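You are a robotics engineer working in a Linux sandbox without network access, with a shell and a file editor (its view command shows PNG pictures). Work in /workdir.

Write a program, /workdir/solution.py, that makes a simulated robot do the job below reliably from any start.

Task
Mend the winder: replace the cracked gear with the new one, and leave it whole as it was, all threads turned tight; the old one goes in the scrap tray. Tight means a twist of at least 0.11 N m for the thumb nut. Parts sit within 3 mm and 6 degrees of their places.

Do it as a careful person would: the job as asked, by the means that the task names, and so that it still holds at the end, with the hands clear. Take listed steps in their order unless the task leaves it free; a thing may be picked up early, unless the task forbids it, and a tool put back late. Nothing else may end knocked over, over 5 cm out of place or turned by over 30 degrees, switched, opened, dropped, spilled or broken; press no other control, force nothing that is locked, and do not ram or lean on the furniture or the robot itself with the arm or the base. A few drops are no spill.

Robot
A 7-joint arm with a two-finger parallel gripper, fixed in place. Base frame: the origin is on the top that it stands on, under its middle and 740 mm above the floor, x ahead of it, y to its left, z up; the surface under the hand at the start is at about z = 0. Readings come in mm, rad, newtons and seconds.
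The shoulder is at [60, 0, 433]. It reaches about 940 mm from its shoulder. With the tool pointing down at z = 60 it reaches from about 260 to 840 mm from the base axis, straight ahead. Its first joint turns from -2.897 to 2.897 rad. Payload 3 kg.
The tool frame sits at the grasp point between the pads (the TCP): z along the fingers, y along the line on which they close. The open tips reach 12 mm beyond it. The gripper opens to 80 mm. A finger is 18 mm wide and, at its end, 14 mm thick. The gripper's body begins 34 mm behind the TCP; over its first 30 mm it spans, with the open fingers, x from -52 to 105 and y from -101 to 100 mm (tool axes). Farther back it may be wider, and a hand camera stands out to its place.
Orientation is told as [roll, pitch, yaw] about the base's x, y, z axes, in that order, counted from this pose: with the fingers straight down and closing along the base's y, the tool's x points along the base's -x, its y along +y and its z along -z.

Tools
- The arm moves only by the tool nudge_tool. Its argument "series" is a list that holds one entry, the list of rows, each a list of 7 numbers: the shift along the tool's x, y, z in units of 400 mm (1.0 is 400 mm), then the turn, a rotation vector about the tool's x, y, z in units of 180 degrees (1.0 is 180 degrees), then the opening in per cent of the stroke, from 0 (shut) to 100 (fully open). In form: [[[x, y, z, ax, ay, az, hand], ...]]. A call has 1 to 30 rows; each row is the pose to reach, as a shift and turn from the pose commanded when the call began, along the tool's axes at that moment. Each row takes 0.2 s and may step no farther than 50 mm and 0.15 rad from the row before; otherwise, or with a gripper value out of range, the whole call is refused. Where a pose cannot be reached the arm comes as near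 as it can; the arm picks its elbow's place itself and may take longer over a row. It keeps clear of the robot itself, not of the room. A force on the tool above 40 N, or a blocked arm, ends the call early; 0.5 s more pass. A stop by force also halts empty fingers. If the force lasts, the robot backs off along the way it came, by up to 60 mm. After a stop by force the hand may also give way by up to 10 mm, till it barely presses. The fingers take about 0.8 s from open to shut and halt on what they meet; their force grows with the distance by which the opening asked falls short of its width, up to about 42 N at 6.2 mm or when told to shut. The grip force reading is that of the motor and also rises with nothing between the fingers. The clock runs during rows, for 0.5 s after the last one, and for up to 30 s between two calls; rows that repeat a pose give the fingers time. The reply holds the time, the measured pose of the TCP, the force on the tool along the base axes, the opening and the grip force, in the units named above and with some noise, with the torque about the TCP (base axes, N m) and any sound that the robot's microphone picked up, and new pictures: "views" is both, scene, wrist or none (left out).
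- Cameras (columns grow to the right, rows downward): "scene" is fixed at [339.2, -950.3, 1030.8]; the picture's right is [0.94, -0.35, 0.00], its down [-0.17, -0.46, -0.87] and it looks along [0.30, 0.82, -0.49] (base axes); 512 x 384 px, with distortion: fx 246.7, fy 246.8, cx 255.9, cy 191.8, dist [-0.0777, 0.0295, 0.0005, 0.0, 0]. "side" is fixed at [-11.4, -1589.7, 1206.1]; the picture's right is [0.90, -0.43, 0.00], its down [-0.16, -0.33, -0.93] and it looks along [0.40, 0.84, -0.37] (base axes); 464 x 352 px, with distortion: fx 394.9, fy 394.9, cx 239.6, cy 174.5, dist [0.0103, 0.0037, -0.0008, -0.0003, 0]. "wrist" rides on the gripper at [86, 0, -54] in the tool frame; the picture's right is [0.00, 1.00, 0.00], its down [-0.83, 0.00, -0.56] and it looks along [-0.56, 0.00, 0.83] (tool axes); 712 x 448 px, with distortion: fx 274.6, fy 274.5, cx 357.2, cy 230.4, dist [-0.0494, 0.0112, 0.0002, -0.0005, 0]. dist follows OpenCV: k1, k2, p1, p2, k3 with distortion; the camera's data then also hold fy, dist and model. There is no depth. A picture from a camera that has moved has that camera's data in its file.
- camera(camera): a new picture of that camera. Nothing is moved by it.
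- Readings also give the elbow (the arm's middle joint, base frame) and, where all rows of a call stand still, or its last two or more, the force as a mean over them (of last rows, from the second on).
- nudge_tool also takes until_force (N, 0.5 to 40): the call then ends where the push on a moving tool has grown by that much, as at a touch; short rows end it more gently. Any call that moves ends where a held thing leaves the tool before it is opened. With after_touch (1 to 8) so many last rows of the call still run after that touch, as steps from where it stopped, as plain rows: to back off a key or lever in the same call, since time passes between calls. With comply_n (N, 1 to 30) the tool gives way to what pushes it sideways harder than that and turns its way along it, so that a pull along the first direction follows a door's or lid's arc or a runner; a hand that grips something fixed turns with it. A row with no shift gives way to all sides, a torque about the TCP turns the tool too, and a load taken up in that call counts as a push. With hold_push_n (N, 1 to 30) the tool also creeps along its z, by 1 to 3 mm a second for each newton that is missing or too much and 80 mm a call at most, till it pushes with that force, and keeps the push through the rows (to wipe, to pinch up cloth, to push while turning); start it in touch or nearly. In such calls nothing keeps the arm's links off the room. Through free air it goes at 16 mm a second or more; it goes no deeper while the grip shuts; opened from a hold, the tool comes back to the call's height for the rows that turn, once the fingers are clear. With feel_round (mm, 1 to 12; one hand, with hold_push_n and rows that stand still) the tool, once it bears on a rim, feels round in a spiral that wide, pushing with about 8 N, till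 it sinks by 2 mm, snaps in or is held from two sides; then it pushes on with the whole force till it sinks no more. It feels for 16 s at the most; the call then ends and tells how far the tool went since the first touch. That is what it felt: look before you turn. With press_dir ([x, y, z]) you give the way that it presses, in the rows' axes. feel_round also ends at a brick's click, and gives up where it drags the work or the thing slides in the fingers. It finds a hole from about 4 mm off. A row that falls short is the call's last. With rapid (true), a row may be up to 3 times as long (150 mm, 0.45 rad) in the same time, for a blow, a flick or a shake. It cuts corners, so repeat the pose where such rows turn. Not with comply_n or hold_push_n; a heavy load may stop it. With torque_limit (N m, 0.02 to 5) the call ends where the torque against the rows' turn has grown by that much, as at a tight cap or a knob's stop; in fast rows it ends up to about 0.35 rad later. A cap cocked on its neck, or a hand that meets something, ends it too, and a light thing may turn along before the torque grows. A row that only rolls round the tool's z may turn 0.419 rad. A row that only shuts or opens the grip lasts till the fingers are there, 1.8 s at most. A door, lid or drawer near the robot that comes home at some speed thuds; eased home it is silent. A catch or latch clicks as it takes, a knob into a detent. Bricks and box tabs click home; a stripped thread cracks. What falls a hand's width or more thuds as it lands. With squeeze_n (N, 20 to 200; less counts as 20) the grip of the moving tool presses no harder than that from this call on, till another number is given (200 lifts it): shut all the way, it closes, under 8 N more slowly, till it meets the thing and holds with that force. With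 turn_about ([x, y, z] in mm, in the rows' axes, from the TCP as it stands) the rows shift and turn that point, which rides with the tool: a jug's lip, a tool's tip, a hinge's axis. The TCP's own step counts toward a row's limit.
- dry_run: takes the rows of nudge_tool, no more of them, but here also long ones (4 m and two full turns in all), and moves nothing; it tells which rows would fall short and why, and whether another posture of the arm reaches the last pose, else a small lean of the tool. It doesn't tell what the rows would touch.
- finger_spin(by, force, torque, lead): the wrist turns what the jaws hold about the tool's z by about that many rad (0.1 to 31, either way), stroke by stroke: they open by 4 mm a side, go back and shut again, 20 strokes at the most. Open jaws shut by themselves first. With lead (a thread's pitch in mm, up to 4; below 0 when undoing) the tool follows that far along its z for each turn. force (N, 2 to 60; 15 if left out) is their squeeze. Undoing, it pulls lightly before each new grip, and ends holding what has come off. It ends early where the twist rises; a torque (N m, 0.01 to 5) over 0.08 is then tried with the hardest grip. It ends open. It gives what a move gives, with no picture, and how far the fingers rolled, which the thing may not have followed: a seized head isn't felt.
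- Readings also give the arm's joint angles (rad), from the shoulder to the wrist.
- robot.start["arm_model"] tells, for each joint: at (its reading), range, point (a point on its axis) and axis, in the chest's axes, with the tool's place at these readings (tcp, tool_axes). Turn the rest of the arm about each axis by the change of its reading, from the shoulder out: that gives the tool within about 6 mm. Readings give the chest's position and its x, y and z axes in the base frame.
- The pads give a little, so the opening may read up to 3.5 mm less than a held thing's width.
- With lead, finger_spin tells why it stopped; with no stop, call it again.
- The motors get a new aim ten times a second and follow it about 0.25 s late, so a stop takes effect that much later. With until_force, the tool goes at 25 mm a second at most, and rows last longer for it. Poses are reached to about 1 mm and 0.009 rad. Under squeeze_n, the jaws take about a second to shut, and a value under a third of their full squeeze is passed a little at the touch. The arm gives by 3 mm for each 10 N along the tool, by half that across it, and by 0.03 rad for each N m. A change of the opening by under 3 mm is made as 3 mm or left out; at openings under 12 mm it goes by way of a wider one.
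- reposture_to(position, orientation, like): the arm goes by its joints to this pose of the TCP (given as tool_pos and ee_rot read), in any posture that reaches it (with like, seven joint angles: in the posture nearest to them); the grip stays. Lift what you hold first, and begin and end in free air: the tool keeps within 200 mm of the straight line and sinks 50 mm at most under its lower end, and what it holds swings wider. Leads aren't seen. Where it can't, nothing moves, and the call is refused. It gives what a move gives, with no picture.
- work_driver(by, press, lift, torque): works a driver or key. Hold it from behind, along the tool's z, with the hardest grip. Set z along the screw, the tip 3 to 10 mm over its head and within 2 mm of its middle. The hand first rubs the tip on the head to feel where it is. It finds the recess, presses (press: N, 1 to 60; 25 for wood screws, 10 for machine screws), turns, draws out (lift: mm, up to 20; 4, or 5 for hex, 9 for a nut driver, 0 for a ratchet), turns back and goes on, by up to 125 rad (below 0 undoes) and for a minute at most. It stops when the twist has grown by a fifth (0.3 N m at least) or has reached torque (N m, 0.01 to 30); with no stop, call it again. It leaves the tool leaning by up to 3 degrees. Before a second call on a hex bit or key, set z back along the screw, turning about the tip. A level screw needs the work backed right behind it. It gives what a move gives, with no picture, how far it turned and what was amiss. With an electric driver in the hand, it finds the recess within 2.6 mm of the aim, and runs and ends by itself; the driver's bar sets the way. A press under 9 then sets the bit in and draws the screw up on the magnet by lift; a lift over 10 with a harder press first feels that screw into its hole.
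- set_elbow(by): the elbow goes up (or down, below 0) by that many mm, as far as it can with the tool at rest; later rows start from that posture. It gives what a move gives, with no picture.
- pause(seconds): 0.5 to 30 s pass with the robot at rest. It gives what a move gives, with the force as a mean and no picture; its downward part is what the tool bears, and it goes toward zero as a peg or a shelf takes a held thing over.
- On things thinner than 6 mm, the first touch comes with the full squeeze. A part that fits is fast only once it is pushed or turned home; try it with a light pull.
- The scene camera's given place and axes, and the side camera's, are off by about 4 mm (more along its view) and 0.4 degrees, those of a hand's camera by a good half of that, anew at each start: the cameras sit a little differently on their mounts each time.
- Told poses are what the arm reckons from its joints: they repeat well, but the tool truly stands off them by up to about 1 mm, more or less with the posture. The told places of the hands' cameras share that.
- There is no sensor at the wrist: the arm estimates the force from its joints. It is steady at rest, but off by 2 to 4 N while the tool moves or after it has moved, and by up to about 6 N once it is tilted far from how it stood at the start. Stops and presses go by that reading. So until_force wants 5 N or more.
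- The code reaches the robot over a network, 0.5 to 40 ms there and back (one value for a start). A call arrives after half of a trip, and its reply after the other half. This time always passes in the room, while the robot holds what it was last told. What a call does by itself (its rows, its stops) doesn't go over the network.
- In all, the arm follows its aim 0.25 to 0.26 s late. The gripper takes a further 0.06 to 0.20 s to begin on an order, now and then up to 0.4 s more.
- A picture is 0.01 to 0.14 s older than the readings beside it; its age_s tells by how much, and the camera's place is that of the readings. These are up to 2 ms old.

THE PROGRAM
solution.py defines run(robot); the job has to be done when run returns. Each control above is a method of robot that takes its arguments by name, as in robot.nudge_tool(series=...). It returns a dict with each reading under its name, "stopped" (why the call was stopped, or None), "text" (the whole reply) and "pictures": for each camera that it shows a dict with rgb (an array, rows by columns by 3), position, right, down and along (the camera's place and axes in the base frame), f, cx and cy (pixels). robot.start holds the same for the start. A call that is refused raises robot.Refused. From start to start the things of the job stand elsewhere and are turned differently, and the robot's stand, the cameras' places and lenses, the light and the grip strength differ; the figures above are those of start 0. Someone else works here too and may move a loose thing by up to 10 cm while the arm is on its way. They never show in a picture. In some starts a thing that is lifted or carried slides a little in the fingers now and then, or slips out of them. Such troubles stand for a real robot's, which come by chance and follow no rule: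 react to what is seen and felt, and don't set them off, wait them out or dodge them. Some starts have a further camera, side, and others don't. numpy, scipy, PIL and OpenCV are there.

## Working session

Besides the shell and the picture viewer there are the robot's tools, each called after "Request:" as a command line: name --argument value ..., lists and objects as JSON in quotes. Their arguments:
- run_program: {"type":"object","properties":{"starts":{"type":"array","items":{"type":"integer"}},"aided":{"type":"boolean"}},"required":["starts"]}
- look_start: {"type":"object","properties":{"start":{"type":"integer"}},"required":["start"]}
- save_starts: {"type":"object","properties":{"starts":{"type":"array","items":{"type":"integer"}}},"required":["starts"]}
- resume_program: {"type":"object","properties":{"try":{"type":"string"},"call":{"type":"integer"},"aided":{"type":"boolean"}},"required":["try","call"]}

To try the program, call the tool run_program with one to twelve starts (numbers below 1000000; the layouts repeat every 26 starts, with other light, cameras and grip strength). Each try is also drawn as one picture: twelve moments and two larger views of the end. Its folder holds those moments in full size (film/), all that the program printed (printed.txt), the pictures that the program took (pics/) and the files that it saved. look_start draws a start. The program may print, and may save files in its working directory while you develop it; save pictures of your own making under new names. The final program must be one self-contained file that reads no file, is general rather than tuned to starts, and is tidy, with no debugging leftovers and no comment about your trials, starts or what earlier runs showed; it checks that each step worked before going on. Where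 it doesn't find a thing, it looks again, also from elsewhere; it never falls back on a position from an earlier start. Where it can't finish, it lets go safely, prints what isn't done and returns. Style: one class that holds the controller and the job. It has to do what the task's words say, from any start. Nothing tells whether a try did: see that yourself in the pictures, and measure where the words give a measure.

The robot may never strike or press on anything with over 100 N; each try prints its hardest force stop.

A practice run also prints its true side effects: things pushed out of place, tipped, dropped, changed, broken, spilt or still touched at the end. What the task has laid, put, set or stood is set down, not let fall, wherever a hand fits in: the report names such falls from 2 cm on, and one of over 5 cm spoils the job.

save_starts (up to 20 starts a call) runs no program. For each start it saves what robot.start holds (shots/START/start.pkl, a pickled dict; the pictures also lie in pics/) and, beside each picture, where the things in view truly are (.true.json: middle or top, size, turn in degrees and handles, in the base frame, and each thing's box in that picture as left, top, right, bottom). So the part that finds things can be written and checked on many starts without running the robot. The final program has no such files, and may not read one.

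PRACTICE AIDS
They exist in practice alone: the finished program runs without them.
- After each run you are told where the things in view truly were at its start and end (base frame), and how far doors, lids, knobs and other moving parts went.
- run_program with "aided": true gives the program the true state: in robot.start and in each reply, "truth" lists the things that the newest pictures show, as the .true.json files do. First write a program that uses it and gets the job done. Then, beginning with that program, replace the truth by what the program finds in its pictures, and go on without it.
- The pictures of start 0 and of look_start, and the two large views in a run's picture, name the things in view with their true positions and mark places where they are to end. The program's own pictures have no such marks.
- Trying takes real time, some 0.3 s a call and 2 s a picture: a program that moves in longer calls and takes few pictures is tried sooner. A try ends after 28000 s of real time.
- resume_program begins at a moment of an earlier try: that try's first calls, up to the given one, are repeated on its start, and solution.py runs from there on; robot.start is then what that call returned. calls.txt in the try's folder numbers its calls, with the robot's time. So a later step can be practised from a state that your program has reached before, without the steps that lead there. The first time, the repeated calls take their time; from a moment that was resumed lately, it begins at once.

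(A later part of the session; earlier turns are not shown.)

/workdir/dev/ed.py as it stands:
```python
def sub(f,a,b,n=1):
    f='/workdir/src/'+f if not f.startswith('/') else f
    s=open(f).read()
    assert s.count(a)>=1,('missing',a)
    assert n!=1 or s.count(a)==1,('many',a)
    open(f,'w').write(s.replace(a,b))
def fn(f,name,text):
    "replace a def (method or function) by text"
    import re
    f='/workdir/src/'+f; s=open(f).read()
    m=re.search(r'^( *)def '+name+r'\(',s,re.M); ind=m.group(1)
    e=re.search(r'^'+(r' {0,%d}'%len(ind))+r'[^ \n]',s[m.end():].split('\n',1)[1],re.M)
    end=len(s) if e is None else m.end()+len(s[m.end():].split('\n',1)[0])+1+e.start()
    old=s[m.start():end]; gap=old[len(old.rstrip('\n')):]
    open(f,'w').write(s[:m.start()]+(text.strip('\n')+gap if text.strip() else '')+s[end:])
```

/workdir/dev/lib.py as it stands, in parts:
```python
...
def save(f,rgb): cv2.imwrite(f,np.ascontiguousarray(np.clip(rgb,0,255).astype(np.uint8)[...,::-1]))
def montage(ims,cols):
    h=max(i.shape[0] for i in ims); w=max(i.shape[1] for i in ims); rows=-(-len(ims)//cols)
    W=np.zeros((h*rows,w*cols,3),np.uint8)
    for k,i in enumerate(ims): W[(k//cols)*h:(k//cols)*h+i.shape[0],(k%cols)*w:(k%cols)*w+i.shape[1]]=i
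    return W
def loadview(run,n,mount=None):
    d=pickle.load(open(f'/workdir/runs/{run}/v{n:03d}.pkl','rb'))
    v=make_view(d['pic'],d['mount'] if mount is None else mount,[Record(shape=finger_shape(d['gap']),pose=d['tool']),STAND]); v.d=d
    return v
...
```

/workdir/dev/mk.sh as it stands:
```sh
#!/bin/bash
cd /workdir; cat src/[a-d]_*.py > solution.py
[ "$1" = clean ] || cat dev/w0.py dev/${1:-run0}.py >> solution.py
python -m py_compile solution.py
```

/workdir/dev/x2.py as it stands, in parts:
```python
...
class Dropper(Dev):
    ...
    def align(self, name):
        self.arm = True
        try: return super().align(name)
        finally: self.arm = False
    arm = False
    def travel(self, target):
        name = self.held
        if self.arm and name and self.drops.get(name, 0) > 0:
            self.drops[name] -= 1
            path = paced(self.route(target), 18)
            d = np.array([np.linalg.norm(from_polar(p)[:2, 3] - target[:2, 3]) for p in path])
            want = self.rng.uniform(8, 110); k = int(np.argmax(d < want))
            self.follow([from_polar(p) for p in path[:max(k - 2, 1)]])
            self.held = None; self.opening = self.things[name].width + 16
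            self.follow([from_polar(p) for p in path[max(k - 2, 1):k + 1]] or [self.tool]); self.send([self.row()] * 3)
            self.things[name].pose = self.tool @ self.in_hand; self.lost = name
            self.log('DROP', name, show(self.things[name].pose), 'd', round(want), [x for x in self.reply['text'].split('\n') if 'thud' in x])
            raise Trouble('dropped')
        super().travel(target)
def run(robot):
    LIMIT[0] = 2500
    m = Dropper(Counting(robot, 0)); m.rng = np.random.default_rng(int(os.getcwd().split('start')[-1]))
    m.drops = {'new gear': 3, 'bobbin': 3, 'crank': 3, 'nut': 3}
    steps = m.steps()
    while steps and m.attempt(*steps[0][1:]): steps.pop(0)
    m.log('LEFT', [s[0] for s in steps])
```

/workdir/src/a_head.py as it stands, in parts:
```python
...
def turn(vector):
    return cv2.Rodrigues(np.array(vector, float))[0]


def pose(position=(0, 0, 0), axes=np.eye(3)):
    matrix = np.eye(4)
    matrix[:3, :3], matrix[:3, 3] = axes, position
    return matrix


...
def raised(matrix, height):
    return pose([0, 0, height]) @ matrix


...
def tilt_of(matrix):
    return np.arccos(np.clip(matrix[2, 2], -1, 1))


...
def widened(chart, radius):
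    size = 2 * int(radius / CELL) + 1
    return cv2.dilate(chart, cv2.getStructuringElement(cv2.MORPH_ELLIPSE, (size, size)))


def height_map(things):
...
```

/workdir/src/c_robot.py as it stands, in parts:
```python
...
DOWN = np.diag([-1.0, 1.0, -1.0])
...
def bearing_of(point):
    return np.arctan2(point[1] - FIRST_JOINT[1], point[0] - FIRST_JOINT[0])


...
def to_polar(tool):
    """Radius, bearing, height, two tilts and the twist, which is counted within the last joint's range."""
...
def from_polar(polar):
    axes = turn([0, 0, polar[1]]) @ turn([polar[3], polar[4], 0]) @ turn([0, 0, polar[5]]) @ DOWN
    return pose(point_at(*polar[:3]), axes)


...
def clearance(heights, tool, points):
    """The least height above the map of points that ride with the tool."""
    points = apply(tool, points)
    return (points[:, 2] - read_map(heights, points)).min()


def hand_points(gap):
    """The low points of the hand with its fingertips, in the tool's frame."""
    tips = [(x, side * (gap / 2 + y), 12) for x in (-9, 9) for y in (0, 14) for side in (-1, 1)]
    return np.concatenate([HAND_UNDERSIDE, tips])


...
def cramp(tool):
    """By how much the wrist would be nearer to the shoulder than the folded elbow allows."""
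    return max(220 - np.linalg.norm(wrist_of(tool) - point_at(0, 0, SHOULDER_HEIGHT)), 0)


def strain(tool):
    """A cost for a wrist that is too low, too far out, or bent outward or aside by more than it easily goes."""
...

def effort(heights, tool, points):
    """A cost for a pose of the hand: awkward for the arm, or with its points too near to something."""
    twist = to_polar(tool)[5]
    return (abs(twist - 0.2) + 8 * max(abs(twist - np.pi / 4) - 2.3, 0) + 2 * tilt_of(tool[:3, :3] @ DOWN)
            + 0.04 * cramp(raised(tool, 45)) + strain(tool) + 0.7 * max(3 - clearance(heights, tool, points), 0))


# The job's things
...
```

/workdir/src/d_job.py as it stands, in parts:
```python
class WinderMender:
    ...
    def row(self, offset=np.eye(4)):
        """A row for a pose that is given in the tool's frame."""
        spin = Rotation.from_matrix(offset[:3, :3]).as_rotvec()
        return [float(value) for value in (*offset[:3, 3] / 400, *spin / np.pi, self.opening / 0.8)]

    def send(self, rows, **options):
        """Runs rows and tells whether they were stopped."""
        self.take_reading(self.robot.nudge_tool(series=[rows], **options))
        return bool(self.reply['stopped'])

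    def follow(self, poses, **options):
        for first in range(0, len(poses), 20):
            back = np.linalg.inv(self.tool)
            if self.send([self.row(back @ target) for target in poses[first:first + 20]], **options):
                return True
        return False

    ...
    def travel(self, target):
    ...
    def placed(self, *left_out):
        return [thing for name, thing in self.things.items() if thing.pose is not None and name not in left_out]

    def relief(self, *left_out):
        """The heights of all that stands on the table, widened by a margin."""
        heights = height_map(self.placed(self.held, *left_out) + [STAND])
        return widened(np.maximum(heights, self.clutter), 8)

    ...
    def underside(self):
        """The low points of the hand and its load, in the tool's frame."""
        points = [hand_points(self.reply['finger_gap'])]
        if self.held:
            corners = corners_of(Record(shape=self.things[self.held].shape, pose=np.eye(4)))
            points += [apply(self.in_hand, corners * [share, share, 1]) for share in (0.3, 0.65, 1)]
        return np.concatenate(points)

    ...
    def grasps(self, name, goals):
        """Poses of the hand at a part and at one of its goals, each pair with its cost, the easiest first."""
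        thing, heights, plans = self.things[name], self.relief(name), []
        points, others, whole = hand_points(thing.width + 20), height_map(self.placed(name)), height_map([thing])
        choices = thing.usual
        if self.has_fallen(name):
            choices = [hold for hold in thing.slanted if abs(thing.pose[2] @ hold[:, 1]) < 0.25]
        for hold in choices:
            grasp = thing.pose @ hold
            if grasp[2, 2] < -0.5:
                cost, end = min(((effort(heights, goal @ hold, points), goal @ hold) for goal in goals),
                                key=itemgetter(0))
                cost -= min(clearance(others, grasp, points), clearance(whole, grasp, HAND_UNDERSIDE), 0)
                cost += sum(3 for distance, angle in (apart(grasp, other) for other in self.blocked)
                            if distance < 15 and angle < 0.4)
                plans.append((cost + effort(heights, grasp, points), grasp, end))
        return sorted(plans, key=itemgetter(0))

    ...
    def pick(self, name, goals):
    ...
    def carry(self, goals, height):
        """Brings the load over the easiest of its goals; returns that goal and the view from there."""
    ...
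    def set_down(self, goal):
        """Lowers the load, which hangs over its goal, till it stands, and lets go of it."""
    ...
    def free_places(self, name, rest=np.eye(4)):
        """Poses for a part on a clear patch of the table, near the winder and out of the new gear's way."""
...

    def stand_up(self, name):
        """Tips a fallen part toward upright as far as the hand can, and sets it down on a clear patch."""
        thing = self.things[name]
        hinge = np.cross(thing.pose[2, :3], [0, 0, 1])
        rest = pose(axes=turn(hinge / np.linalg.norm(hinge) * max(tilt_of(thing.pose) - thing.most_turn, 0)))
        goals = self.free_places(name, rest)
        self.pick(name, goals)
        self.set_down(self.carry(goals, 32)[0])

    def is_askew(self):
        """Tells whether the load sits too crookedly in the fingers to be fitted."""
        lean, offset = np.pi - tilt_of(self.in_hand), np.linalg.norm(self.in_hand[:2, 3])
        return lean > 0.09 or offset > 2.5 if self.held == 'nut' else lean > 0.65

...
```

```bash
cd /workdir && cat > /tmp/e.py <<'E'
import sys; sys.path.insert(0,'dev')
from ed import *
fn('c_robot.py','effort','''
def effort(heights, tool, points):
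    """A cost for a pose of the hand: awkward for the arm, or with its points too near to something."""
    twist, tilt = to_polar(tool)[5], tilt_of(tool[:3, :3] @ DOWN)
    return (abs(twist - 0.2) + 8 * max(abs(twist - np.pi / 4) - 2.3, 0) + tilt + 2 * tilt ** 2
            + 0.04 * cramp(raised(tool, 45)) + strain(tool) + 0.7 * max(3 - clearance(heights, tool, points), 0))
''')
sub('d_job.py','''        points, others, whole = hand_points(thing.width + 20), height_map(self.placed(name)), height_map([thing])
        choices = thing.usual
''','''        others, itself = height_map(self.placed(name)), widened(height_map([thing]), 4)
        points, choices = hand_points(thing.width + 20), thing.usual
''')
sub('d_job.py','clearance(whole, grasp','clearance(itself, grasp')
fn('d_job.py','stand_up','''
    def stand_up(self, name):
        """Tips a fallen part toward upright as far as the hand can; out of a tight corner it is moved as it lies."""
        thing = self.things[name]
        hinge = max((hold[:3, 1] for hold in thing.slanted), key=np.cross(thing.pose[2, :3], [0, 0, 1]).dot)
        righted = self.free_places(name, pose(axes=turn(hinge * max(tilt_of(thing.pose) - thing.most_turn, 0))))
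        lying = [goal for goal in self.free_places(name, pose(axes=thing.pose[:3, :3]))
                 if np.cos(np.arctan2(goal[1, 2], goal[0, 2]) - bearing_of(goal[:3, 3])) < -0.4]
        costs = [min((plan[0] for plan in self.grasps(name, goals)), default=np.inf) for goals in (righted, lying)]
        goals = lying if costs[0] > costs[1] + 8 else righted
        self.pick(name, goals)
        self.set_down(self.carry(goals, 32)[0])
''')
sub('/workdir/dev/x2.py',"""            self.held = None; self.opening = self.things[name].width + 16
            self.follow([from_polar(p) for p in path[max(k - 2, 1):k + 1]] or [self.tool]); self.send([self.row()] * 3)
""","""            if self.drops[name] < 2:
                t = to_polar(self.tool); t[3:5] = self.rng.uniform(-0.5, 0.5), self.rng.uniform(0.6, 1.0); t = from_polar(t)
                t = raised(t, 12 - clearance(self.relief(), t, self.underside()))
                self.travel0(t); path = [to_polar(t)] * (k + 2)
            self.held = None; self.opening = self.things[name].width + 16
            self.follow([from_polar(p) for p in path[max(k - 2, 1):k + 1]] or [self.tool]); self.send([self.row()] * 3)
""")
sub('/workdir/dev/x2.py',"""    arm = False
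""","""    arm = False
    def travel0(self, t): super().travel(t)
""")
sub('/workdir/dev/x2.py',"{'new gear': 3, 'bobbin': 3, 'crank': 3, 'nut': 3}","{'bobbin': 1, 'crank': 4, 'nut': 5}")
sub('/workdir/dev/x2.py',"want = self.rng.uniform(8, 110)","want = self.rng.uniform(8, 110) if name != 'bobbin' else 130")
E
python /tmp/e.py; grep -n "def plan_grasp" -A1 dev/w0.py; dev/mk.sh x2
```

```text
49:    def plan_grasp(self, name, *a):
50-        g = super().plan_grasp(name, *a); self.log('  grasp', name, to_polar(g), 'hold', show(np.linalg.inv(self.things[name].pose) @ g @ pose(axes=DOWN))); return g
```

Request:
run_program --starts '[5,23,4,17]' --aided true

```text
start 5: the program ran to its end; ended at 846 s after 549 calls; force stops 0; side effects: none; picture: runs/035_start5/film.png
truly, at the start (base frame, mm): new gear middle [856.0, -275.0, 22.0], turned 139.0 degrees; bobbin middle [534.0, -160.0, 77.0], turned 0.0 degrees; crank middle [637.0, -160.0, 78.0], turned 0.0 degrees; thumb nut middle [615.0, -160.0, 76.0], turned 0.0 degrees; cracked gear middle [615.0, -160.0, 43.0], turned 0.0 degrees; scrap tray top [140.0, -240.0, 4.0], turned 0.0 degrees; leaflet middle [420.0, 44.0, 133.0], turned 0.0 degrees
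truly, at the end (base frame, mm): new gear middle [615.0, -160.0, 43.0], turned 93.0 degrees; bobbin middle [534.0, -160.0, 77.0], turned -13.0 degrees; crank middle [640.0, -159.0, 76.0], turned 3.0 degrees; thumb nut middle [578.0, -259.0, 9.0], turned 22.0 degrees; cracked gear middle [140.0, -242.0, 26.0], turned -45.0 degrees; scrap tray top [140.0, -240.0, 4.0], turned 0.0 degrees; leaflet middle [416.0, 48.0, 133.0], turned 0.0 degrees
Trouble: the arm did not get through.
Trouble: dropped.
Trouble: the crank slipped out of the fingers.
Trouble: the arm did not get through.
Trouble: dropped.
Trouble: the crank does not sit well in the fingers.
Trouble: the crank slipped out of the fingers.
Trouble: the crank does not go onto its axle.
Trouble: dropped.
Trouble: the nut is out of reach.
Trouble: the nut is out of reach.
Trouble: the nut is out of reach.
Trouble: the nut is out of reach.
Trouble: the nut is out of reach.
Trouble: the nut is out of reach.
Trouble: the nut is out of reach.
Trouble: the nut is out of reach.

start 23: the program ran to its end; ended at 675 s after 482 calls; force stops 0; side effects: yw crank is still touched; picture: runs/035_start23/film.png
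truly, at the start (base frame, mm): new gear middle [811.0, -380.0, 22.0], turned 64.0 degrees; bobbin middle [534.0, -260.0, 77.0], turned 0.0 degrees; crank middle [637.0, -260.0, 78.0], turned 0.0 degrees; thumb nut middle [615.0, -260.0, 76.0], turned 0.0 degrees; cracked gear middle [615.0, -260.0, 43.0], turned 0.0 degrees; scrap tray top [140.0, -340.0, 4.0], turned 0.0 degrees; scrap tray middle [140.0, -340.0, 11.0], turned 0.0 degrees
truly, at the end (base frame, mm): new gear middle [615.0, -260.0, 43.0], turned 93.0 degrees; bobbin middle [534.0, -260.0, 77.0], turned -108.0 degrees; crank middle [731.0, -37.0, 65.0], turned 157.0 degrees; cracked gear middle [134.0, -339.0, 26.0], turned -43.0 degrees; scrap tray top [140.0, -340.0, 4.0], turned 0.0 degrees; weaving cone middle [910.0, 90.0, 75.0], turned 0.0 degrees; weaving cone middle [1010.0, 50.0, 75.0], turned 0.0 degrees; leaflet middle [380.0, 89.0, 133.0], turned 4.0 degrees
Trouble: dropped.
Trouble: dropped.
Trouble: the arm did not get through.
Trouble: something is in the way of the crank.
Trouble: something is in the way of the crank.
Trouble: something is in the way of the crank.
Trouble: something is in the way of the crank.
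Trouble: something is in the way of the crank.
Trouble: something is in the way of the crank.
Trouble: something is in the way of the crank.

start 4: the program ran to its end; ended at 675 s after 555 calls; force stops 0; side effects: none; picture: runs/035_start4/film.png
truly, at the start (base frame, mm): new gear middle [654.0, 581.0, 22.0], turned 20.0 degrees; bobbin middle [491.0, 264.0, 77.0], turned 45.0 degrees; crank middle [563.0, 337.0, 78.0], turned 45.0 degrees; thumb nut middle [548.0, 322.0, 76.0], turned 45.0 degrees; cracked gear middle [548.0, 322.0, 43.0], turned 45.0 degrees; scrap tray top [269.0, -71.0, 4.0], turned 45.0 degrees; scrap tray middle [269.0, -71.0, 11.0], turned 45.0 degrees
truly, at the end (base frame, mm): new gear middle [548.0, 322.0, 43.0], turned 44.0 degrees; bobbin middle [490.0, 264.0, 77.0], turned 24.0 degrees; crank middle [570.0, 343.0, 72.0], turned 43.0 degrees; thumb nut middle [581.0, 172.0, 9.0], turned 46.0 degrees; cracked gear middle [264.0, -71.0, 26.0], turned 0.0 degrees; scrap tray top [269.0, -71.0, 4.0], turned 45.0 degrees; leaflet middle [244.0, 468.0, 133.0], turned 11.0 degrees; weaving cone middle [509.0, 778.0, 75.0], turned 45.0 degrees
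Trouble: the arm did not get through.
Trouble: dropped.
Trouble: dropped.
Trouble: dropped.
Trouble: the arm did not get through.
Trouble: dropped.
Trouble: the crank does not sit right.
Trouble: the crank is out of reach.
Trouble: the crank is out of reach.
Trouble: the crank is out of reach.
Trouble: the crank is out of reach.

start 17: the program ran to its end; ended at 842 s after 607 calls; force stops 0; side effects: none; picture: runs/035_start17/film.png
truly, at the start (base frame, mm): new gear middle [308.0, 784.0, 22.0], turned 113.0 degrees; bobbin middle [210.0, 484.0, 77.0], turned 90.0 degrees; crank middle [210.0, 587.0, 78.0], turned 90.0 degrees; thumb nut middle [210.0, 565.0, 76.0], turned 90.0 degrees; cracked gear middle [210.0, 565.0, 43.0], turned 90.0 degrees; scrap tray top [290.0, 90.0, 4.0], turned 90.0 degrees; leaflet middle [-49.0, 426.0, 133.0], turned 106.0 degrees
truly, at the end (base frame, mm): new gear middle [210.0, 565.0, 43.0], turned 90.0 degrees; bobbin middle [210.0, 484.0, 77.0], turned -145.0 degrees; crank middle [268.0, 384.0, 26.0], turned 20.0 degrees; thumb nut middle [339.0, 483.0, 9.0], turned 90.0 degrees; cracked gear middle [290.0, 84.0, 26.0], turned 22.0 degrees; scrap tray top [290.0, 90.0, 4.0], turned 90.0 degrees; scrap tray middle [290.0, 90.0, 11.0], turned 90.0 degrees; leaflet middle [-49.0, 426.0, 133.0], turned 106.0 degrees
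Trouble: dropped.
Trouble: dropped.
Trouble: dropped.
Trouble: the arm did not get through.
Trouble: dropped.
Trouble: the fingers did not get round the crank.
Trouble: the fingers did not get round the crank.
Trouble: the fingers did not get round the crank.
Trouble: the fingers did not get round the crank.
Trouble: the fingers did not get round the crank.
```

```bash
cd /workdir && awk '/=== step 6/{f=1} f' runs/035_start5/log.txt | grep -v "  travel" | cut -c1-215 | head -90
```

```text
[241 t370] === step 6 done
   cpu 2.8 mount [ 0.61 -4.12 -4.24]
[242 t370]   grasp bobbin [647.26  -0.5   94.73   0.     0.     0.24] hold (0.0,0.0,95.0 y-15.0 t0.0)
[246 t374]   measure bobbin v246 0.96 (628.4,-308.4,-0.5 y-0.0 t0.1) moved [-0.34  0.31 -0.19] true [628.0, -310.0, 56.0] y-1.0 t0
[249 t378]   measure bobbin v249 0.95 (628.6,-308.6,-0.1 y-0.0 t0.2) moved [ 0.12 -0.12  0.33] true [628.0, -310.0, 56.0] y-1.0 t0
[251 t380]   measure bobbin v251 0.96 (628.8,-308.1,-0.2 y-0.0 t0.3) moved [ 0.22  0.49 -0.09] true [629.0, -309.0, 56.0] y-1.0 t0
   [255] nudge_tool {}  tool_pos: [623.9, -299.3, 114.6] | force: [-1.4, 1.0, -0.9] | out of reach, approached as far as the arm can: row 7 (row 7: the arm is stretched; short by 1.0 mm and 0.087 rad)
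   [256] nudge_tool {}  tool_pos: [623.8, -299.2, 114.3] | force: [-1.4, 1.2, -1.0] | out of reach, approached as far as the arm can: row 1 (row 1: the arm is stretched; short by 6.0 mm and 0.105 rad)
[256 t385] TROUBLE the arm did not get through
[262 t393]   measure bobbin v262 0.94 (533.8,-159.5,78.0 y0.1 t0.4) moved [0.17 0.21 0.13] true [533.0, -160.0, 134.0] y-1.0 t1
[266 t403]   measure bobbin v266 0.93 (534.5,-159.0,20.7 y-0.4 t0.2) moved [-0.21 -0.34 -0.2 ] true [534.0, -160.0, 77.0] y-2.0 t0
[266 t403]   let go bobbin (534.5,-159.0,20.7 y-0.4 t0.2) [0.9, -0.3, 1.0] [-0.33, 0.31, 0.12] [-0.328, 0.511, 0.003, 2.351, 0.035, 0.281, -0.096]
[269 t407]   measure bobbin v269 0.95 (534.1,-159.1,20.6 y-0.4 t0.1) moved [-0.36 -0.09 -0.1 ] true [534.0, -160.0, 77.0] y-2.0 t0
[269 t407] === step 7 done
   cpu 0.8 mount [ 0.61 -4.12 -4.24]
[270 t407]   grasp crank [513.82  -0.63  35.21   0.    -0.     0.23] hold (45.3,-0.0,35.0 y0.0 t0.0)
[274 t412]   measure crank v274 0.82 (434.2,-284.4,0.4 y-22.6 t0.1) moved [0.2  0.13 0.19] true [452.0, -293.0, 23.0] y-22.0 t0
[277 t415]   measure crank v277 0.86 (433.9,-284.8,0.4 y-22.5 t0.3) moved [-0.2  -0.42  0.01] true [452.0, -293.0, 23.0] y-22.0 t0
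[279 t417]   measure crank v279 0.87 (434.0,-284.7,0.2 y-22.2 t0.5) moved [ 0.08  0.11 -0.17] true [452.0, -293.0, 23.0] y-22.0 t0
[284 t424] DROP crank (616.1,-206.8,91.4 y-4.4 t0.1) d 61 []
[284 t424] TROUBLE dropped
[294 t434]   examine crank v294 True best 0.76 [ 616.05 -206.83   91.37] 130 (563.1,-236.0,0.0 y-11.2 t0.0) true [583.0, -241.0, 23.0] y-11.0 t0 cpu 4.5
[295 t434]   grasp crank [599.8   -0.42  35.    -0.     0.    -1.35] hold (45.3,-0.0,35.0 y-90.0 t0.0)
[299 t444]   measure crank v299 0.75 (563.0,-236.3,0.6 y-11.3 t0.1) moved [-0.09 -0.3   0.55] true [583.0, -241.0, 23.0] y-11.0 t0
[302 t448]   measure crank v302 0.80 (563.4,-236.6,0.8 y-10.6 t0.3) moved [ 0.41 -0.24  0.26] true [583.0, -241.0, 23.0] y-11.0 t0
[304 t450]   measure crank v304 0.76 (563.2,-236.5,0.8 y-10.3 t0.5) moved [-0.23  0.1  -0.06] true [582.0, -241.0, 23.0] y-11.0 t0
   [307] nudge_tool {} STOP tool_pos: [613.8, -235.5, 118.6] | force: [0.0, -0.6, -1.2] | stopped in row 5: the held thing left the tool; the commanded pose is now the measured one
[307 t452] TROUBLE the crank slipped out of the fingers
[317 t464]   examine crank v317 True best 0.83 [ 569.15 -228.15   83.58] 130 (565.7,-260.7,18.8 y-14.5 t92.1) true [580.0, -289.0, 14.0] y-14.0 t92 cpu 4.9
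[318 t464]   grasp crank [618.28  -0.51  18.67   0.27  -0.02   1.83] hold (43.0,8.5,28.9 y105.0 t77.3)
[323 t478]   measure crank v323 0.86 (566.2,-261.3,18.1 y-14.8 t91.0) moved [ 0.46 -0.59 -0.65] true [580.0, -289.0, 14.0] y-14.0 t92
[326 t482]   measure crank v326 0.88 (566.4,-261.4,18.5 y-14.9 t91.5) moved [ 0.16 -0.14  0.42] true [580.0, -289.0, 14.0] y-14.0 t92
[328 t485]   measure crank v328 0.83 (566.1,-261.3,18.6 y-15.4 t91.1) moved [-0.29  0.06  0.03] true [579.0, -289.0, 14.0] y-15.0 t91
[334 t493]   measure crank v334 0.91 (410.8,-269.3,39.2 y-134.3 t17.8) moved [-1.37  1.89  0.86] true [391.0, -282.0, 58.0] y-134.0 t18
   [336] nudge_tool {'until_force': 6} STOP tool_pos: [382.8, -305.2, 32.9] | force: [-2.7, -0.7, 0.2] | stopped in row 7: the force on the tool changed by as much as was asked; the commanded pose now lies on the ro
[336 t497]   let go crank (413.8,-271.4,8.0 y-134.3 t17.8) [-2.7, -0.7, 0.2] [-0.28, -0.1, 0.06] [-0.648, 1.084, -0.051, 1.553, -0.099, 1.546, -0.115]
[339 t500]   measure crank v339 0.82 (409.7,-273.2,3.4 y-142.3 t0.1) moved [-3.36 -2.04 -2.8 ] true [394.0, -287.0, 23.0] y-143.0 t0
[340 t500]   grasp crank [434.71  -0.76  38.51  -0.    -0.    -1.46] hold (45.3,-0.0,35.0 y15.0 t0.0)
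[344 t507]   measure crank v344 0.76 (410.3,-273.5,0.9 y-142.4 t0.1) moved [ 0.6  -0.38 -2.49] true [394.0, -287.0, 23.0] y-143.0 t0
[347 t510]   measure crank v347 0.86 (410.4,-273.8,0.9 y-142.5 t0.2) moved [ 0.08 -0.25 -0.01] true [394.0, -287.0, 23.0] y-143.0 t0
[349 t512]   measure crank v349 0.79 (409.9,-273.7,0.8 y-142.8 t0.3) moved [-0.47  0.13 -0.09] true [394.0, -287.0, 23.0] y-143.0 t0
   [355] nudge_tool {}  tool_pos: [651.9, -210.1, 89.9] | force: [-0.8, -0.9, -0.2] | out of reach, approached as far as the arm can: row 1 (row 1: the arm is stretched; short by 13.0 mm and 0.017 rad)
[355 t524] TROUBLE the arm did not get through
[363 t537] DROP crank (553.5,-153.4,159.9 y-27.9 t62.9) d 13 []
[363 t537] TROUBLE dropped
[373 t548]   examine crank v373 True best 0.86 [ 553.5  -153.39  159.92] 130 (589.6,-159.0,88.9 y-108.3 t91.9) true [598.0, -140.0, 68.0] y-112.0 t92 cpu 4.0
[374 t548]   grasp crank [556.67  -0.23  50.32  -0.55   0.08   1.43] hold (37.5,0.0,33.2 y0.0 t60.2)
[378 t559]   measure crank v378 0.85 (589.4,-160.2,88.6 y-116.8 t91.1) moved [-0.24 -1.15 -0.23] true [598.0, -140.0, 68.0] y-112.0 t92
   [380] nudge_tool {'until_force': 8} STOP tool_pos: [603.5, -125.9, 54.8] | force: [1.7, 2.8, -0.2] | stopped in row 20: the force on the tool changed by as much as was asked; the commanded pose now lies on the ro
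[382 t567]   grasp crank [556.74  -0.24  50.53  -0.53   0.08   1.43] hold (37.5,0.0,33.2 y-0.0 t60.2)
[386 t571]   measure crank v386 0.85 (589.3,-160.2,89.1 y-105.8 t91.3) moved [-0.14  0.04  0.42] true [598.0, -140.0, 68.0] y-110.0 t92
   [388] nudge_tool {'until_force': 8} STOP tool_pos: [603.0, -125.9, 54.8] | force: [0.0, 2.7, -1.4] | stopped in row 20: the force on the tool changed by as much as was asked; the commanded pose now lies on the ro
[390 t579]   grasp crank [556.61  -0.24  50.85  -0.54   0.07   1.43] hold (37.5,0.0,33.2 y0.0 t60.2)
[394 t583]   measure crank v394 0.85 (589.2,-159.9,89.0 y-109.3 t91.2) moved [-0.06  0.24 -0.07] true [598.0, -140.0, 68.0] y-110.0 t92
[397 t589]   measure crank v397 0.78 (589.1,-160.4,89.5 y-102.9 t92.1) moved [-0.15 -0.46  0.49] true [598.0, -140.0, 68.0] y-108.0 t92
[400 t592]   measure crank v400 0.39 (588.3,-161.8,88.9 y8.9 t88.4) moved [-0.8  -1.41 -0.59] true [595.0, -145.0, 68.0] y-92.0 t92
   [402] nudge_tool {} STOP tool_pos: [597.0, -147.2, 115.5] | force: [0.3, 0.6, -1.0] | stopped in row 5: the held thing left the tool; the commanded pose is now the measured one
[412 t606]   examine crank v412 True best 0.85 [ 581.98 -181.22  151.32] 130 (584.3,-257.2,17.8 y69.0 t114.2) true [595.0, -231.0, 27.0] y69.0 t114 cpu 5.1
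[413 t606]   grasp crank [582.13  -0.4   58.63   0.56   0.01  -1.54] hold (50.3,0.0,12.2 y180.0 t146.1)
[418 t619]   measure crank v418 0.80 (584.6,-256.8,18.2 y68.2 t114.5) moved [0.34 0.39 0.42] true [595.0, -231.0, 27.0] y69.0 t114
[421 t623]   measure crank v421 0.84 (585.1,-256.5,19.2 y68.2 t114.0) moved [0.43 0.32 1.08] true [595.0, -231.0, 27.0] y69.0 t114
[423 t625]   measure crank v423 0.72 (584.4,-256.9,20.8 y68.4 t115.6) moved [-0.71 -0.47  1.57] true [595.0, -231.0, 27.0] y71.0 t114
[428 t632]   measure crank v428 0.82 (419.9,-287.9,47.2 y160.4 t112.3) moved [-0.7   1.65 -1.88] true [395.0, -279.0, 55.0] y162.0 t113
   [430] nudge_tool {'until_force': 6} STOP tool_pos: [389.8, -280.3, 58.4] | force: [-0.8, 0.1, -1.1] | stopped in row 8: the force on the tool changed by as much as was asked; the commanded pose now lies on the ro
[430 t636]   let go crank (419.8,-290.6,18.6 y159.4 t114.1) [-0.8, 0.1, -1.1] [0.01, 0.02, 0.02] [-0.707, 0.696, 0.04, 2.142, -0.234, 0.836, -0.086]
[433 t640]   measure crank v433 0.25 (422.0,-290.8,8.1 y162.7 t109.5) moved [ 1.94 -0.28 -9.36] true [408.0, -287.0, 9.0] y159.0 t146
[443 t650]   examine crank v443 True best 0.93 [ 420.08 -290.53   17.49] 130 (435.5,-296.0,16.3 y159.0 t146.0) true [408.0, -287.0, 9.0] y159.0 t146 cpu 4.7
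[444 t650]   grasp crank [430.26  -0.7   33.4    0.04  -0.14   0.34] hold (51.4,-0.0,14.0 y-180.0 t137.5)
[448 t660]   measure crank v448 0.90 (436.1,-296.4,16.4 y159.7 t146.7) moved [ 0.59 -0.43  0.15] true [408.0, -287.0, 9.0] y159.0 t146
[451 t665]   measure crank v451 0.93 (434.9,-296.4,17.3 y159.3 t146.6) moved [-1.17 -0.01  0.86] true [408.0, -287.0, 9.0] y159.0 t146
[454 t668]   measure crank v454 0.86 (434.9,-295.6,18.1 y158.7 t147.6) moved [-0.02  0.83  0.83] true [408.0, -287.0, 9.0] y158.0 t146
[460 t675]   measure crank v460 0.81 (400.6,-289.7,46.9 y-11.4 t71.9) moved [-1.87 -2.5   1.17] true [387.0, -282.0, 70.0] y-21.0 t70
   [462] nudge_tool {'until_force': 6} STOP tool_pos: [406.1, -288.5, 69.4] | force: [-2.3, -0.4, -0.1] | stopped in row 6: the force on the tool changed by as much as was asked; the commanded pose now lies on the r
[462 t679]   let go crank (402.8,-286.2,17.9 y-21.8 t71.7) [-2.3, -0.4, -0.1] [-0.38, -0.1, 0.07] [-0.504, 1.105, -0.133, 1.452, -0.07, 1.745, -0.246]
[465 t682]   measure crank v465 0.36 (408.1,-284.4,13.5 y-39.4 t79.1) moved [ 5.87  2.17 -0.61] true [386.0, -275.0, 23.0] y-18.0 t0
[475 t694]   examine crank v475 True best 0.85 [ 402.2  -286.57   14.13] 130 (367.0,-267.2,0.0 y-18.3 t0.0) true [386.0, -275.0, 23.0] y-18.0 t0 cpu 4.8
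[476 t694]   grasp crank [449.19  -0.68  35.    -0.     0.     0.36] hold (45.3,0.0,35.0 y-0.0 t0.0)
[480 t704]   measure crank v480 0.84 (367.5,-267.5,0.3 y-18.6 t0.1) moved [ 0.47 -0.21  0.3 ] true [386.0, -275.0, 23.0] y-18.0 t0
[483 t708]   measure crank v483 0.89 (367.6,-267.5,0.6 y-18.5 t0.2) moved [ 0.11 -0.06  0.31] true [386.0, -275.0, 23.0] y-18.0 t0
[485 t710]   measure crank v485 0.87 (367.7,-267.0,0.5 y-17.1 t0.8) moved [ 0.04  0.49 -0.09] true [386.0, -274.0, 23.0] y-17.0 t0
[491 t719]   measure crank v491 0.91 (615.8,-159.5,83.6 y0.5 t0.7) moved [-0.08 -0.18  0.58] true [636.0, -160.0, 106.0] y1.0 t1
[491 t719]   measure new gear v491 0.25 (614.9,-159.1,21.9 y-90.2 t0.1) moved [-0.41 -0.27  0.71] true [615.0, -159.0, 43.0] y102.0 t0
   [493] nudge_tool {'until_force': 7} STOP tool_pos: [660.5, -160.1, 99.4] | force: [0.5, -1.3, -1.3] | stopped in row 13: the force on the tool changed by as much as was asked; the commanded pose now lies on the r
[494 t724]   measure crank v494 0.92 (615.4,-158.7,65.1 y-0.3 t0.7) moved [-0.13  0.09 -0.01] true [636.0, -160.0, 87.0] y0.0 t0
   [495] nudge_tool {'hold_push_n': 6, 'press_dir': [0.0019999986666669333, -0.0009999978333343415, 0.9999975000017082], 'feel_round': 3} STOP tool_pos: [661.4, -158.4, 88.8] | force: [-0.2, -1.0, -0.5] | mean force
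[497 t733]   measure crank v497 0.85 (614.1,-159.3,58.7 y2.4 t3.4) moved [-1.75 -0.77  2.43] true [636.0, -159.0, 80.0] y2.0 t3
[500 t752]   measure crank v500 0.94 (614.5,-158.3,58.3 y5.7 t9.5) moved [-2.86 -3.36  3.81] true [638.0, -157.0, 77.0] y6.0 t10
[503 t771]   measure crank v503 0.92 (614.2,-158.5,59.3 y6.7 t11.9) moved [-1.15 -1.66  2.37] true [638.0, -157.0, 77.0] y7.0 t12
[506 t792] TROUBLE the crank does not go onto its axle
[510 t795]   measure crank v510 0.94 (617.6,-158.3,80.8 y-0.3 t2.2) moved [ 1.89  0.21 -1.75] true [637.0, -159.0, 104.0] y0.0 t2
```

```bash
cd /workdir && awk '/^\[510 t795/{f=1} f' runs/035_start5/log.txt | grep -v "  travel" | cut -c1-200 | head -30; echo ......; awk '/DROP crank/{f=1} f' runs/035_start23/log.txt | grep -v "  travel" | cut -c1-200 | head -32
```

```text
[510 t795]   measure crank v510 0.94 (617.6,-158.3,80.8 y-0.3 t2.2) moved [ 1.89  0.21 -1.75] true [637.0, -159.0, 104.0] y0.0 t2
[510 t795]   measure new gear v510 0.18 (615.5,-159.2,20.9 y-90.5 t0.1) moved [ 0.13 -0.36 -0.29] true [615.0, -160.0, 43.0] y94.0 t0
[513 t800]   measure crank v513 0.88 (615.1,-159.5,57.4 y-0.1 t0.5) moved [ 0.16 -0.42  0.18] true [635.0, -160.0, 80.0] y0.0 t0
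[513 t800]   let go crank (615.1,-159.5,57.4 y-0.1 t0.5) [-0.4, -0.9, -1.4] [0.04, 0.07, 0.08] [-0.239, 0.763, -0.016, 1.974, 0.098, 0.262, -0.187]
[516 t803]   measure crank v516 0.89 (614.9,-159.0,59.5 y2.7 t14.7) moved [-0.18  0.48  2.18] true [640.0, -159.0, 76.0] y3.0 t15
[516 t803] === step 8 done
   cpu 39.1 mount [ 0.61 -4.12 -4.24]
[517 t803]   grasp nut [561.41  -0.55  18.17  -0.    -0.     0.16] hold (0.0,0.0,18.0 y-22.5 t0.0)
[521 t808]   measure nut v521 0.87 (539.4,-291.7,0.3 y0.2 t0.0) moved [-0.29  0.03  0.13] true [539.0, -292.0, 9.0] y0.0 t0
[524 t812]   measure nut v524 0.90 (539.6,-291.7,0.5 y0.3 t0.0) moved [ 0.21 -0.05  0.21] true [539.0, -292.0, 9.0] y0.0 t0
[526 t814]   measure nut v526 0.87 (540.1,-291.1,0.4 y1.0 t0.4) moved [ 0.54  0.62 -0.11] true [540.0, -292.0, 9.0] y0.0 t0
   [530] nudge_tool {}  tool_pos: [599.0, -227.8, 121.5] | force: [-0.3, -1.7, -1.8] | heard: thud
[531 t820] DROP nut (599.2,-227.2,103.2 y38.5 t0.3) d 75 []
[531 t820] TROUBLE dropped
[541 t830]   examine nut v541 True best 0.81 [ 599.15 -227.18  103.2 ] 130 (581.6,-265.8,19.8 y167.8 t128.1) true [578.0, -259.0, 9.0] y22.0 t0 cpu 5.5
[542 t830]   grasp nut [585.78  -0.47  24.93   0.39   0.31  -0.43] hold (3.2,1.3,-4.1 y-157.5 t154.7)
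[546 t841]   measure nut v546 0.67 (582.2,-265.0,16.6 y168.8 t130.4) moved [ 0.58  0.79 -3.27] true [578.0, -259.0, 9.0] y22.0 t0
   [548] nudge_tool {'until_force': 8} STOP tool_pos: [580.2, -268.9, 26.4] | force: [-1.5, -0.7, 0.6] | stopped in row 10: the force on the tool changed by as much as was asked; the commanded pose no
[549 t846] LEFT ['screw the nut on', 'check the winder']
......
[332 t489] DROP crank (614.3,-276.4,97.7 y-0.1 t0.1) d 21 []
[332 t489] TROUBLE dropped
[342 t499]   examine crank v342 True best 0.79 [ 614.27 -276.37   97.67] 130 (621.7,-343.9,19.2 y-66.8 t91.2) true [609.0, -372.0, 14.0] y-67.0 t92 cpu 4.6
[343 t499]   grasp crank [681.59  -0.62  19.09  -0.09  -0.03   1.01] hold (43.0,8.7,24.4 y-75.0 t94.5)
[347 t509]   measure crank v347 0.80 (622.4,-344.4,17.9 y-67.2 t90.4) moved [ 0.69 -0.46 -1.24] true [609.0, -372.0, 14.0] y-67.0 t92
[350 t514]   measure crank v350 0.86 (622.3,-344.2,18.0 y-67.2 t90.9) moved [-0.06  0.14  0.1 ] true [609.0, -372.0, 14.0] y-67.0 t92
[353 t517]   measure crank v353 0.85 (622.4,-344.5,17.7 y-67.0 t90.8) moved [ 0.14 -0.3  -0.29] true [609.0, -372.0, 14.0] y-67.0 t92
[359 t525]   measure crank v359 0.94 (744.0,-13.5,50.6 y-89.3 t91.6) moved [-0.21 -0.16 -0.02] true [721.0, -34.0, 46.0] y-89.0 t92
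   [361] nudge_tool {'until_force': 6} STOP tool_pos: [719.8, -58.5, 19.0] | force: [0.8, 0.7, 2.2] | stopped in row 10: the force on the tool changed by as much as was asked; the commanded pose now l
[361 t530]   let go crank (744.4,-15.1,18.7 y-89.4 t91.2) [0.8, 0.7, 2.2] [-0.16, 0.01, 0.02] [-0.063, 1.063, -0.017, 1.522, -0.101, 0.627, 0.014]
[364 t533]   measure crank v364 0.85 (744.6,-14.4,17.3 y-89.8 t90.5) moved [ 0.72 -0.13 -0.93] true [722.0, -35.0, 14.0] y-89.0 t92
[365 t533]   grasp crank [662.91  -0.09  18.66  -0.1    0.06   0.09] hold (43.0,8.7,24.4 y-75.0 t94.5)
[369 t538]   measure crank v369 0.82 (744.6,-14.6,17.2 y-90.0 t90.1) moved [-0.01 -0.24 -0.17] true [722.0, -35.0, 14.0] y-89.0 t92
[372 t542]   measure crank v372 0.93 (744.9,-14.4,17.9 y-89.7 t91.1) moved [0.29 0.16 0.71] true [722.0, -35.0, 14.0] y-89.0 t92
[374 t544]   measure crank v374 0.88 (744.7,-15.0,18.0 y-89.7 t91.0) moved [-0.16 -0.53  0.13] true [722.0, -35.0, 14.0] y-89.0 t92
[379 t548]   measure crank v379 0.92 (754.0,-17.1,49.1 y-89.5 t91.0) moved [-0.46 -0.28  0.28] true [731.0, -37.0, 45.0] y-89.0 t91
   [381] nudge_tool {'until_force': 6} STOP tool_pos: [730.2, -59.7, 18.9] | force: [1.6, 0.9, 2.5] | stopped in row 11: the force on the tool changed by as much as was asked; the commanded pose now l
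[381 t553]   let go crank (754.5,-16.4,17.9 y-89.4 t90.9) [1.6, 0.9, 2.5] [-0.08, 0.06, 0.0] [-0.037, 1.094, -0.04, 1.457, -0.115, 0.67, 0.037]
[384 t557]   measure crank v384 0.85 (754.7,-16.2,17.3 y-89.8 t90.4) moved [0.53 0.62 0.1 ] true [732.0, -36.0, 14.0] y-89.0 t92
[385 t557]   grasp crank [668.67  -0.09  18.51  -0.08  -0.24   0.1 ] hold (43.0,8.5,28.9 y105.0 t77.3)
[389 t565]   measure crank v389 0.90 (755.2,-16.3,17.6 y-89.7 t90.8) moved [ 0.45 -0.17  0.32] true [732.0, -36.0, 14.0] y-89.0 t92
   [391] nudge_tool {'until_force': 8} STOP tool_pos: [722.7, -58.8, 32.6] | force: [0.8, 1.3, 1.5] | the forearm leant on something, up to 13 N | stopped in row 9: the arm was blocked; the commanded 
[393 t570]   grasp crank [669.17  -0.09  18.45  -0.07  -0.24   0.1 ] hold (43.0,8.5,28.9 y105.0 t77.3)
[397 t577]   measure crank v397 0.90 (755.2,-16.2,17.6 y-89.7 t90.8) moved [0.06 0.09 0.01] true [732.0, -36.0, 14.0] y-89.0 t92
   [399] nudge_tool {'until_force': 8} STOP tool_pos: [723.2, -59.5, 27.6] | force: [1.9, 1.4, 0.9] | the forearm leant on something, up to 17 N | stopped in row 10: the arm was blocked; the commanded
[401 t582]   grasp crank [669.22  -0.09  18.41  -0.07  -0.24   0.1 ] hold (43.0,8.5,28.9 y105.0 t77.3)
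[405 t589]   measure crank v405 0.89 (755.3,-16.5,17.6 y-89.5 t90.8) moved [ 0.03 -0.24 -0.03] true [732.0, -36.0, 14.0] y-89.0 t92
   [407] nudge_tool {'until_force': 8} STOP tool_pos: [725.5, -61.1, 23.8] | force: [0.8, 0.1, 1.2] | the forearm leant on something, up to 10 N | stopped in row 11: the arm was blocked; the commanded
[409 t594]   grasp crank [669.38  -0.09  18.39  -0.07  -0.24   0.11] hold (43.0,8.5,28.9 y105.0 t77.3)
[413 t602]   measure crank v413 0.89 (755.2,-16.5,17.7 y-89.5 t90.9) moved [-0.09 -0.06  0.06] true [732.0, -36.0, 14.0] y-89.0 t92
[416 t606]   measure crank v416 0.90 (755.2,-16.4,18.1 y-89.7 t91.4) moved [0.   0.16 0.47] true [732.0, -36.0, 14.0] y-89.0 t92
[418 t608]   measure crank v418 0.87 (755.0,-16.5,18.1 y-89.6 t91.4) moved [-0.14 -0.07  0.  ] true [732.0, -37.0, 14.0] y-89.0 t91
```

```bash
cd /workdir && tail -24 runs/035_start4/log.txt | grep -v "  travel" | cut -c1-200 ; echo ......; grep -n "DROP\|examine" runs/035_start17/log.txt | cut -c1-190;  awk '/examine crank/{n++} n>=4' runs/035_start17/log.txt | cut -c1-200 | head -14
```

```text
[422 t611]   examine crank v422 False best 0.00 [494.93 266.55 172.59] 130 (494.9,266.6,172.6 y37.6 t51.3) true [675.0, 110.0, 23.0] y62.0 t0 cpu 4.5
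[431 t624]   examine crank v431 True best 0.89 [494.93 266.55 172.59] 260 (664.8,91.5,0.0 y61.8 t0.0) true [675.0, 110.0, 23.0] y62.0 t0 cpu 4.7
[432 t624]   grasp crank [639.89   0.21  35.    -0.     0.     0.35] hold (45.3,0.0,35.0 y-30.0 t0.0)
[436 t634]   measure crank v436 0.84 (665.3,91.7,0.4 y61.7 t0.1) moved [0.5  0.11 0.39] true [675.0, 110.0, 23.0] y62.0 t0
[439 t638]   measure crank v439 0.87 (665.2,91.0,0.8 y61.6 t0.2) moved [-0.09 -0.64  0.46] true [675.0, 110.0, 23.0] y62.0 t0
[441 t640]   measure crank v441 0.88 (665.0,90.8,1.0 y61.4 t0.4) moved [-0.23 -0.25  0.12] true [675.0, 110.0, 23.0] y61.0 t0
[446 t646]   measure crank v446 0.95 (547.3,321.4,82.5 y44.8 t0.2) moved [ 0.16  0.29 -0.53] true [562.0, 337.0, 105.0] y45.0 t0
[446 t646]   measure new gear v446 0.41 (549.2,320.6,20.0 y46.5 t0.3) moved [ 0.76  0.03 -1.07] true [548.0, 322.0, 43.0] y47.0 t0
[449 t651]   measure crank v449 0.71 (548.8,321.7,56.6 y46.0 t1.1) moved [0.9  1.07 0.04] true [562.0, 336.0, 79.0] y46.0 t0
[452 t670]   measure crank v452 0.89 (547.4,321.7,56.1 y43.5 t3.1) moved [-3.27 -0.86  2.08] true [563.0, 337.0, 78.0] y43.0 t3
[452 t670]   let go crank (547.4,321.7,56.1 y43.5 t3.1) [4.2, -4.0, 1.6] [-0.2, 0.32, 0.17] [0.614, 0.806, -0.016, 1.833, -0.005, 0.504, 0.349]
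[455 t674]   measure crank v455 0.86 (548.4,321.4,65.5 y43.5 t35.4) moved [ 1.   -0.32  9.33] true [570.0, 343.0, 72.0] y43.0 t36
[455 t674] TROUBLE the crank does not sit right
[480 t674] TROUBLE the crank is out of reach
[505 t674] TROUBLE the crank is out of reach
[530 t674] TROUBLE the crank is out of reach
[555 t674] TROUBLE the crank is out of reach
[555 t674] LEFT ['fit the crank', 'screw the nut on', 'check the winder']
......
106:[262 t374] DROP bobbin (183.9,283.7,31.6 y80.2 t42.8) d 130 []
111:[272 t386]   examine bobbin v272 True best 0.98 [183.92 283.73  31.57] 130 (179.3,281.5,14.2 y-62.6 t35.3) true [205.0, 301.0, 59.0] y65.0 t35 cpu 4.9
139:[332 t468] DROP crank (270.1,563.5,81.8 y83.5 t0.5) d 65 []
144:[342 t478]   examine crank v342 True best 0.74 [270.1  563.46  81.77] 130 (287.0,556.0,0.0 y86.3 t0.0) true [287.0, 576.0, 23.0] y86.0 t0 cpu 4.7
150:[357 t498] DROP crank (242.3,562.7,96.1 y88.1 t0.2) d 46 []
155:[367 t508]   examine crank v367 False best 0.00 [242.26 562.68  96.05] 130 (242.3,562.7,96.1 y88.1 t0.2) true [426.0, 545.0, 14.0] y67.0 t92 cpu 4.4
159:[376 t522]   examine crank v376 True best 0.87 [242.26 562.68  96.05] 260 (440.3,518.2,18.6 y66.6 t92.4) true [426.0, 545.0, 14.0] y67.0 t92 cpu 5.1
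180:[423 t592] DROP crank (222.8,446.8,165.1 y119.5 t38.7) d 70 []
185:[433 t602]   examine crank v433 True best 0.90 [222.75 446.77 165.09] 130 (247.5,400.0,41.1 y19.8 t96.3) true [268.0, 384.0, 26.0] y20.0 t96 cpu 4.3
[433 t602]   examine crank v433 True best 0.90 [222.75 446.77 165.09] 130 (247.5,400.0,41.1 y19.8 t96.3) true [268.0, 384.0, 26.0] y20.0 t96 cpu 4.3
[434 t602]   grasp crank [447.81   1.03  19.7    0.32  -0.15   0.8 ] hold (40.9,7.6,28.9 y120.0 t77.3)
[438 t613]   travel [435.03   0.96 110.3    0.33  -0.12   0.87] q [ 0.41  0.51  0.53  2.52  0.85  0.11 -1.8 ]
[439 t614]   measure crank v439 0.95 (247.0,401.7,39.5 y18.2 t95.0) moved [-0.46  1.71 -1.6 ] true [268.0, 384.0, 26.0] y20.0 t96
   [441] nudge_tool {'until_force': 8} STOP tool_pos: [291.8, 382.2, 29.3] | force: [-0.2, -0.6, 1.5] | stopped in row 16: the force on the tool changed by as much as was asked; the commanded pose now
[443 t620]   grasp crank [448.48   1.03  19.3    0.29  -0.14   0.79] hold (40.9,7.6,28.9 y120.0 t77.3)
[447 t624]   travel [435.8    0.97 109.51   0.3   -0.13   0.85] q [ 0.71  0.47  0.29  2.49  1.12  0.19 -1.96]
[448 t625]   measure crank v448 0.93 (246.9,402.0,38.9 y17.5 t94.4) moved [-0.1   0.28 -0.56] true [268.0, 384.0, 26.0] y20.0 t96
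   [450] nudge_tool {'until_force': 8} STOP tool_pos: [292.2, 380.9, 29.2] | force: [0.3, -2.0, 2.3] | stopped in row 16: the force on the tool changed by as much as was asked; the commanded pose now 
[452 t631]   grasp crank [448.42   1.03  19.23   0.28  -0.14   0.78] hold (40.9,7.6,28.9 y120.0 t77.3)
[455 t634]   travel [435.97   0.97 109.27   0.29  -0.13   0.84] q [ 0.71  0.47  0.29  2.49  1.11  0.18 -1.94]
[456 t635]   measure crank v456 0.92 (246.5,402.1,39.1 y17.4 t94.4) moved [-0.37  0.17  0.14] true [268.0, 384.0, 26.0] y20.0 t96
   [458] nudge_tool {'until_force': 8} STOP tool_pos: [290.7, 381.5, 29.3] | force: [-0.7, -2.0, 3.6] | stopped in row 16: the force on the tool changed by as much as was asked; the commanded pose now
[460 t642]   grasp crank [448.32   1.03  19.39   0.28  -0.14   0.78] hold (40.9,7.6,28.9 y120.0 t77.3)
```

```bash
cd /workdir && grep -l "leant" runs/*/log.txt; grep -h -o "the [a-z ]* leant on something" runs/*/log.txt | sort | uniq -c; cat > /tmp/t2.py <<'E'
import sys; sys.path.insert(0,'dev')
from lib import *
ims=[]
v=loadview('035_start17',448); ims.append(v.d['pic']['rgb'])
v=loadview('035_start4',455); ims.append(v.d['pic']['rgb'])
v=loadview('035_start5',546); ims.append(v.d['pic']['rgb'])
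a=cv2.imread('runs/035_start23/film/'+sorted(os.listdir('runs/035_start23/film'))[10])[...,::-1]; ims.append(a)
save('/tmp/a.png',montage(ims,2))
E
python /tmp/t2.py
```

```text
runs/032_start7/log.txt
runs/035_start23/log.txt
runs/035_start4/log.txt
runs/035_start5/log.txt
      8 the forearm leant on something
```

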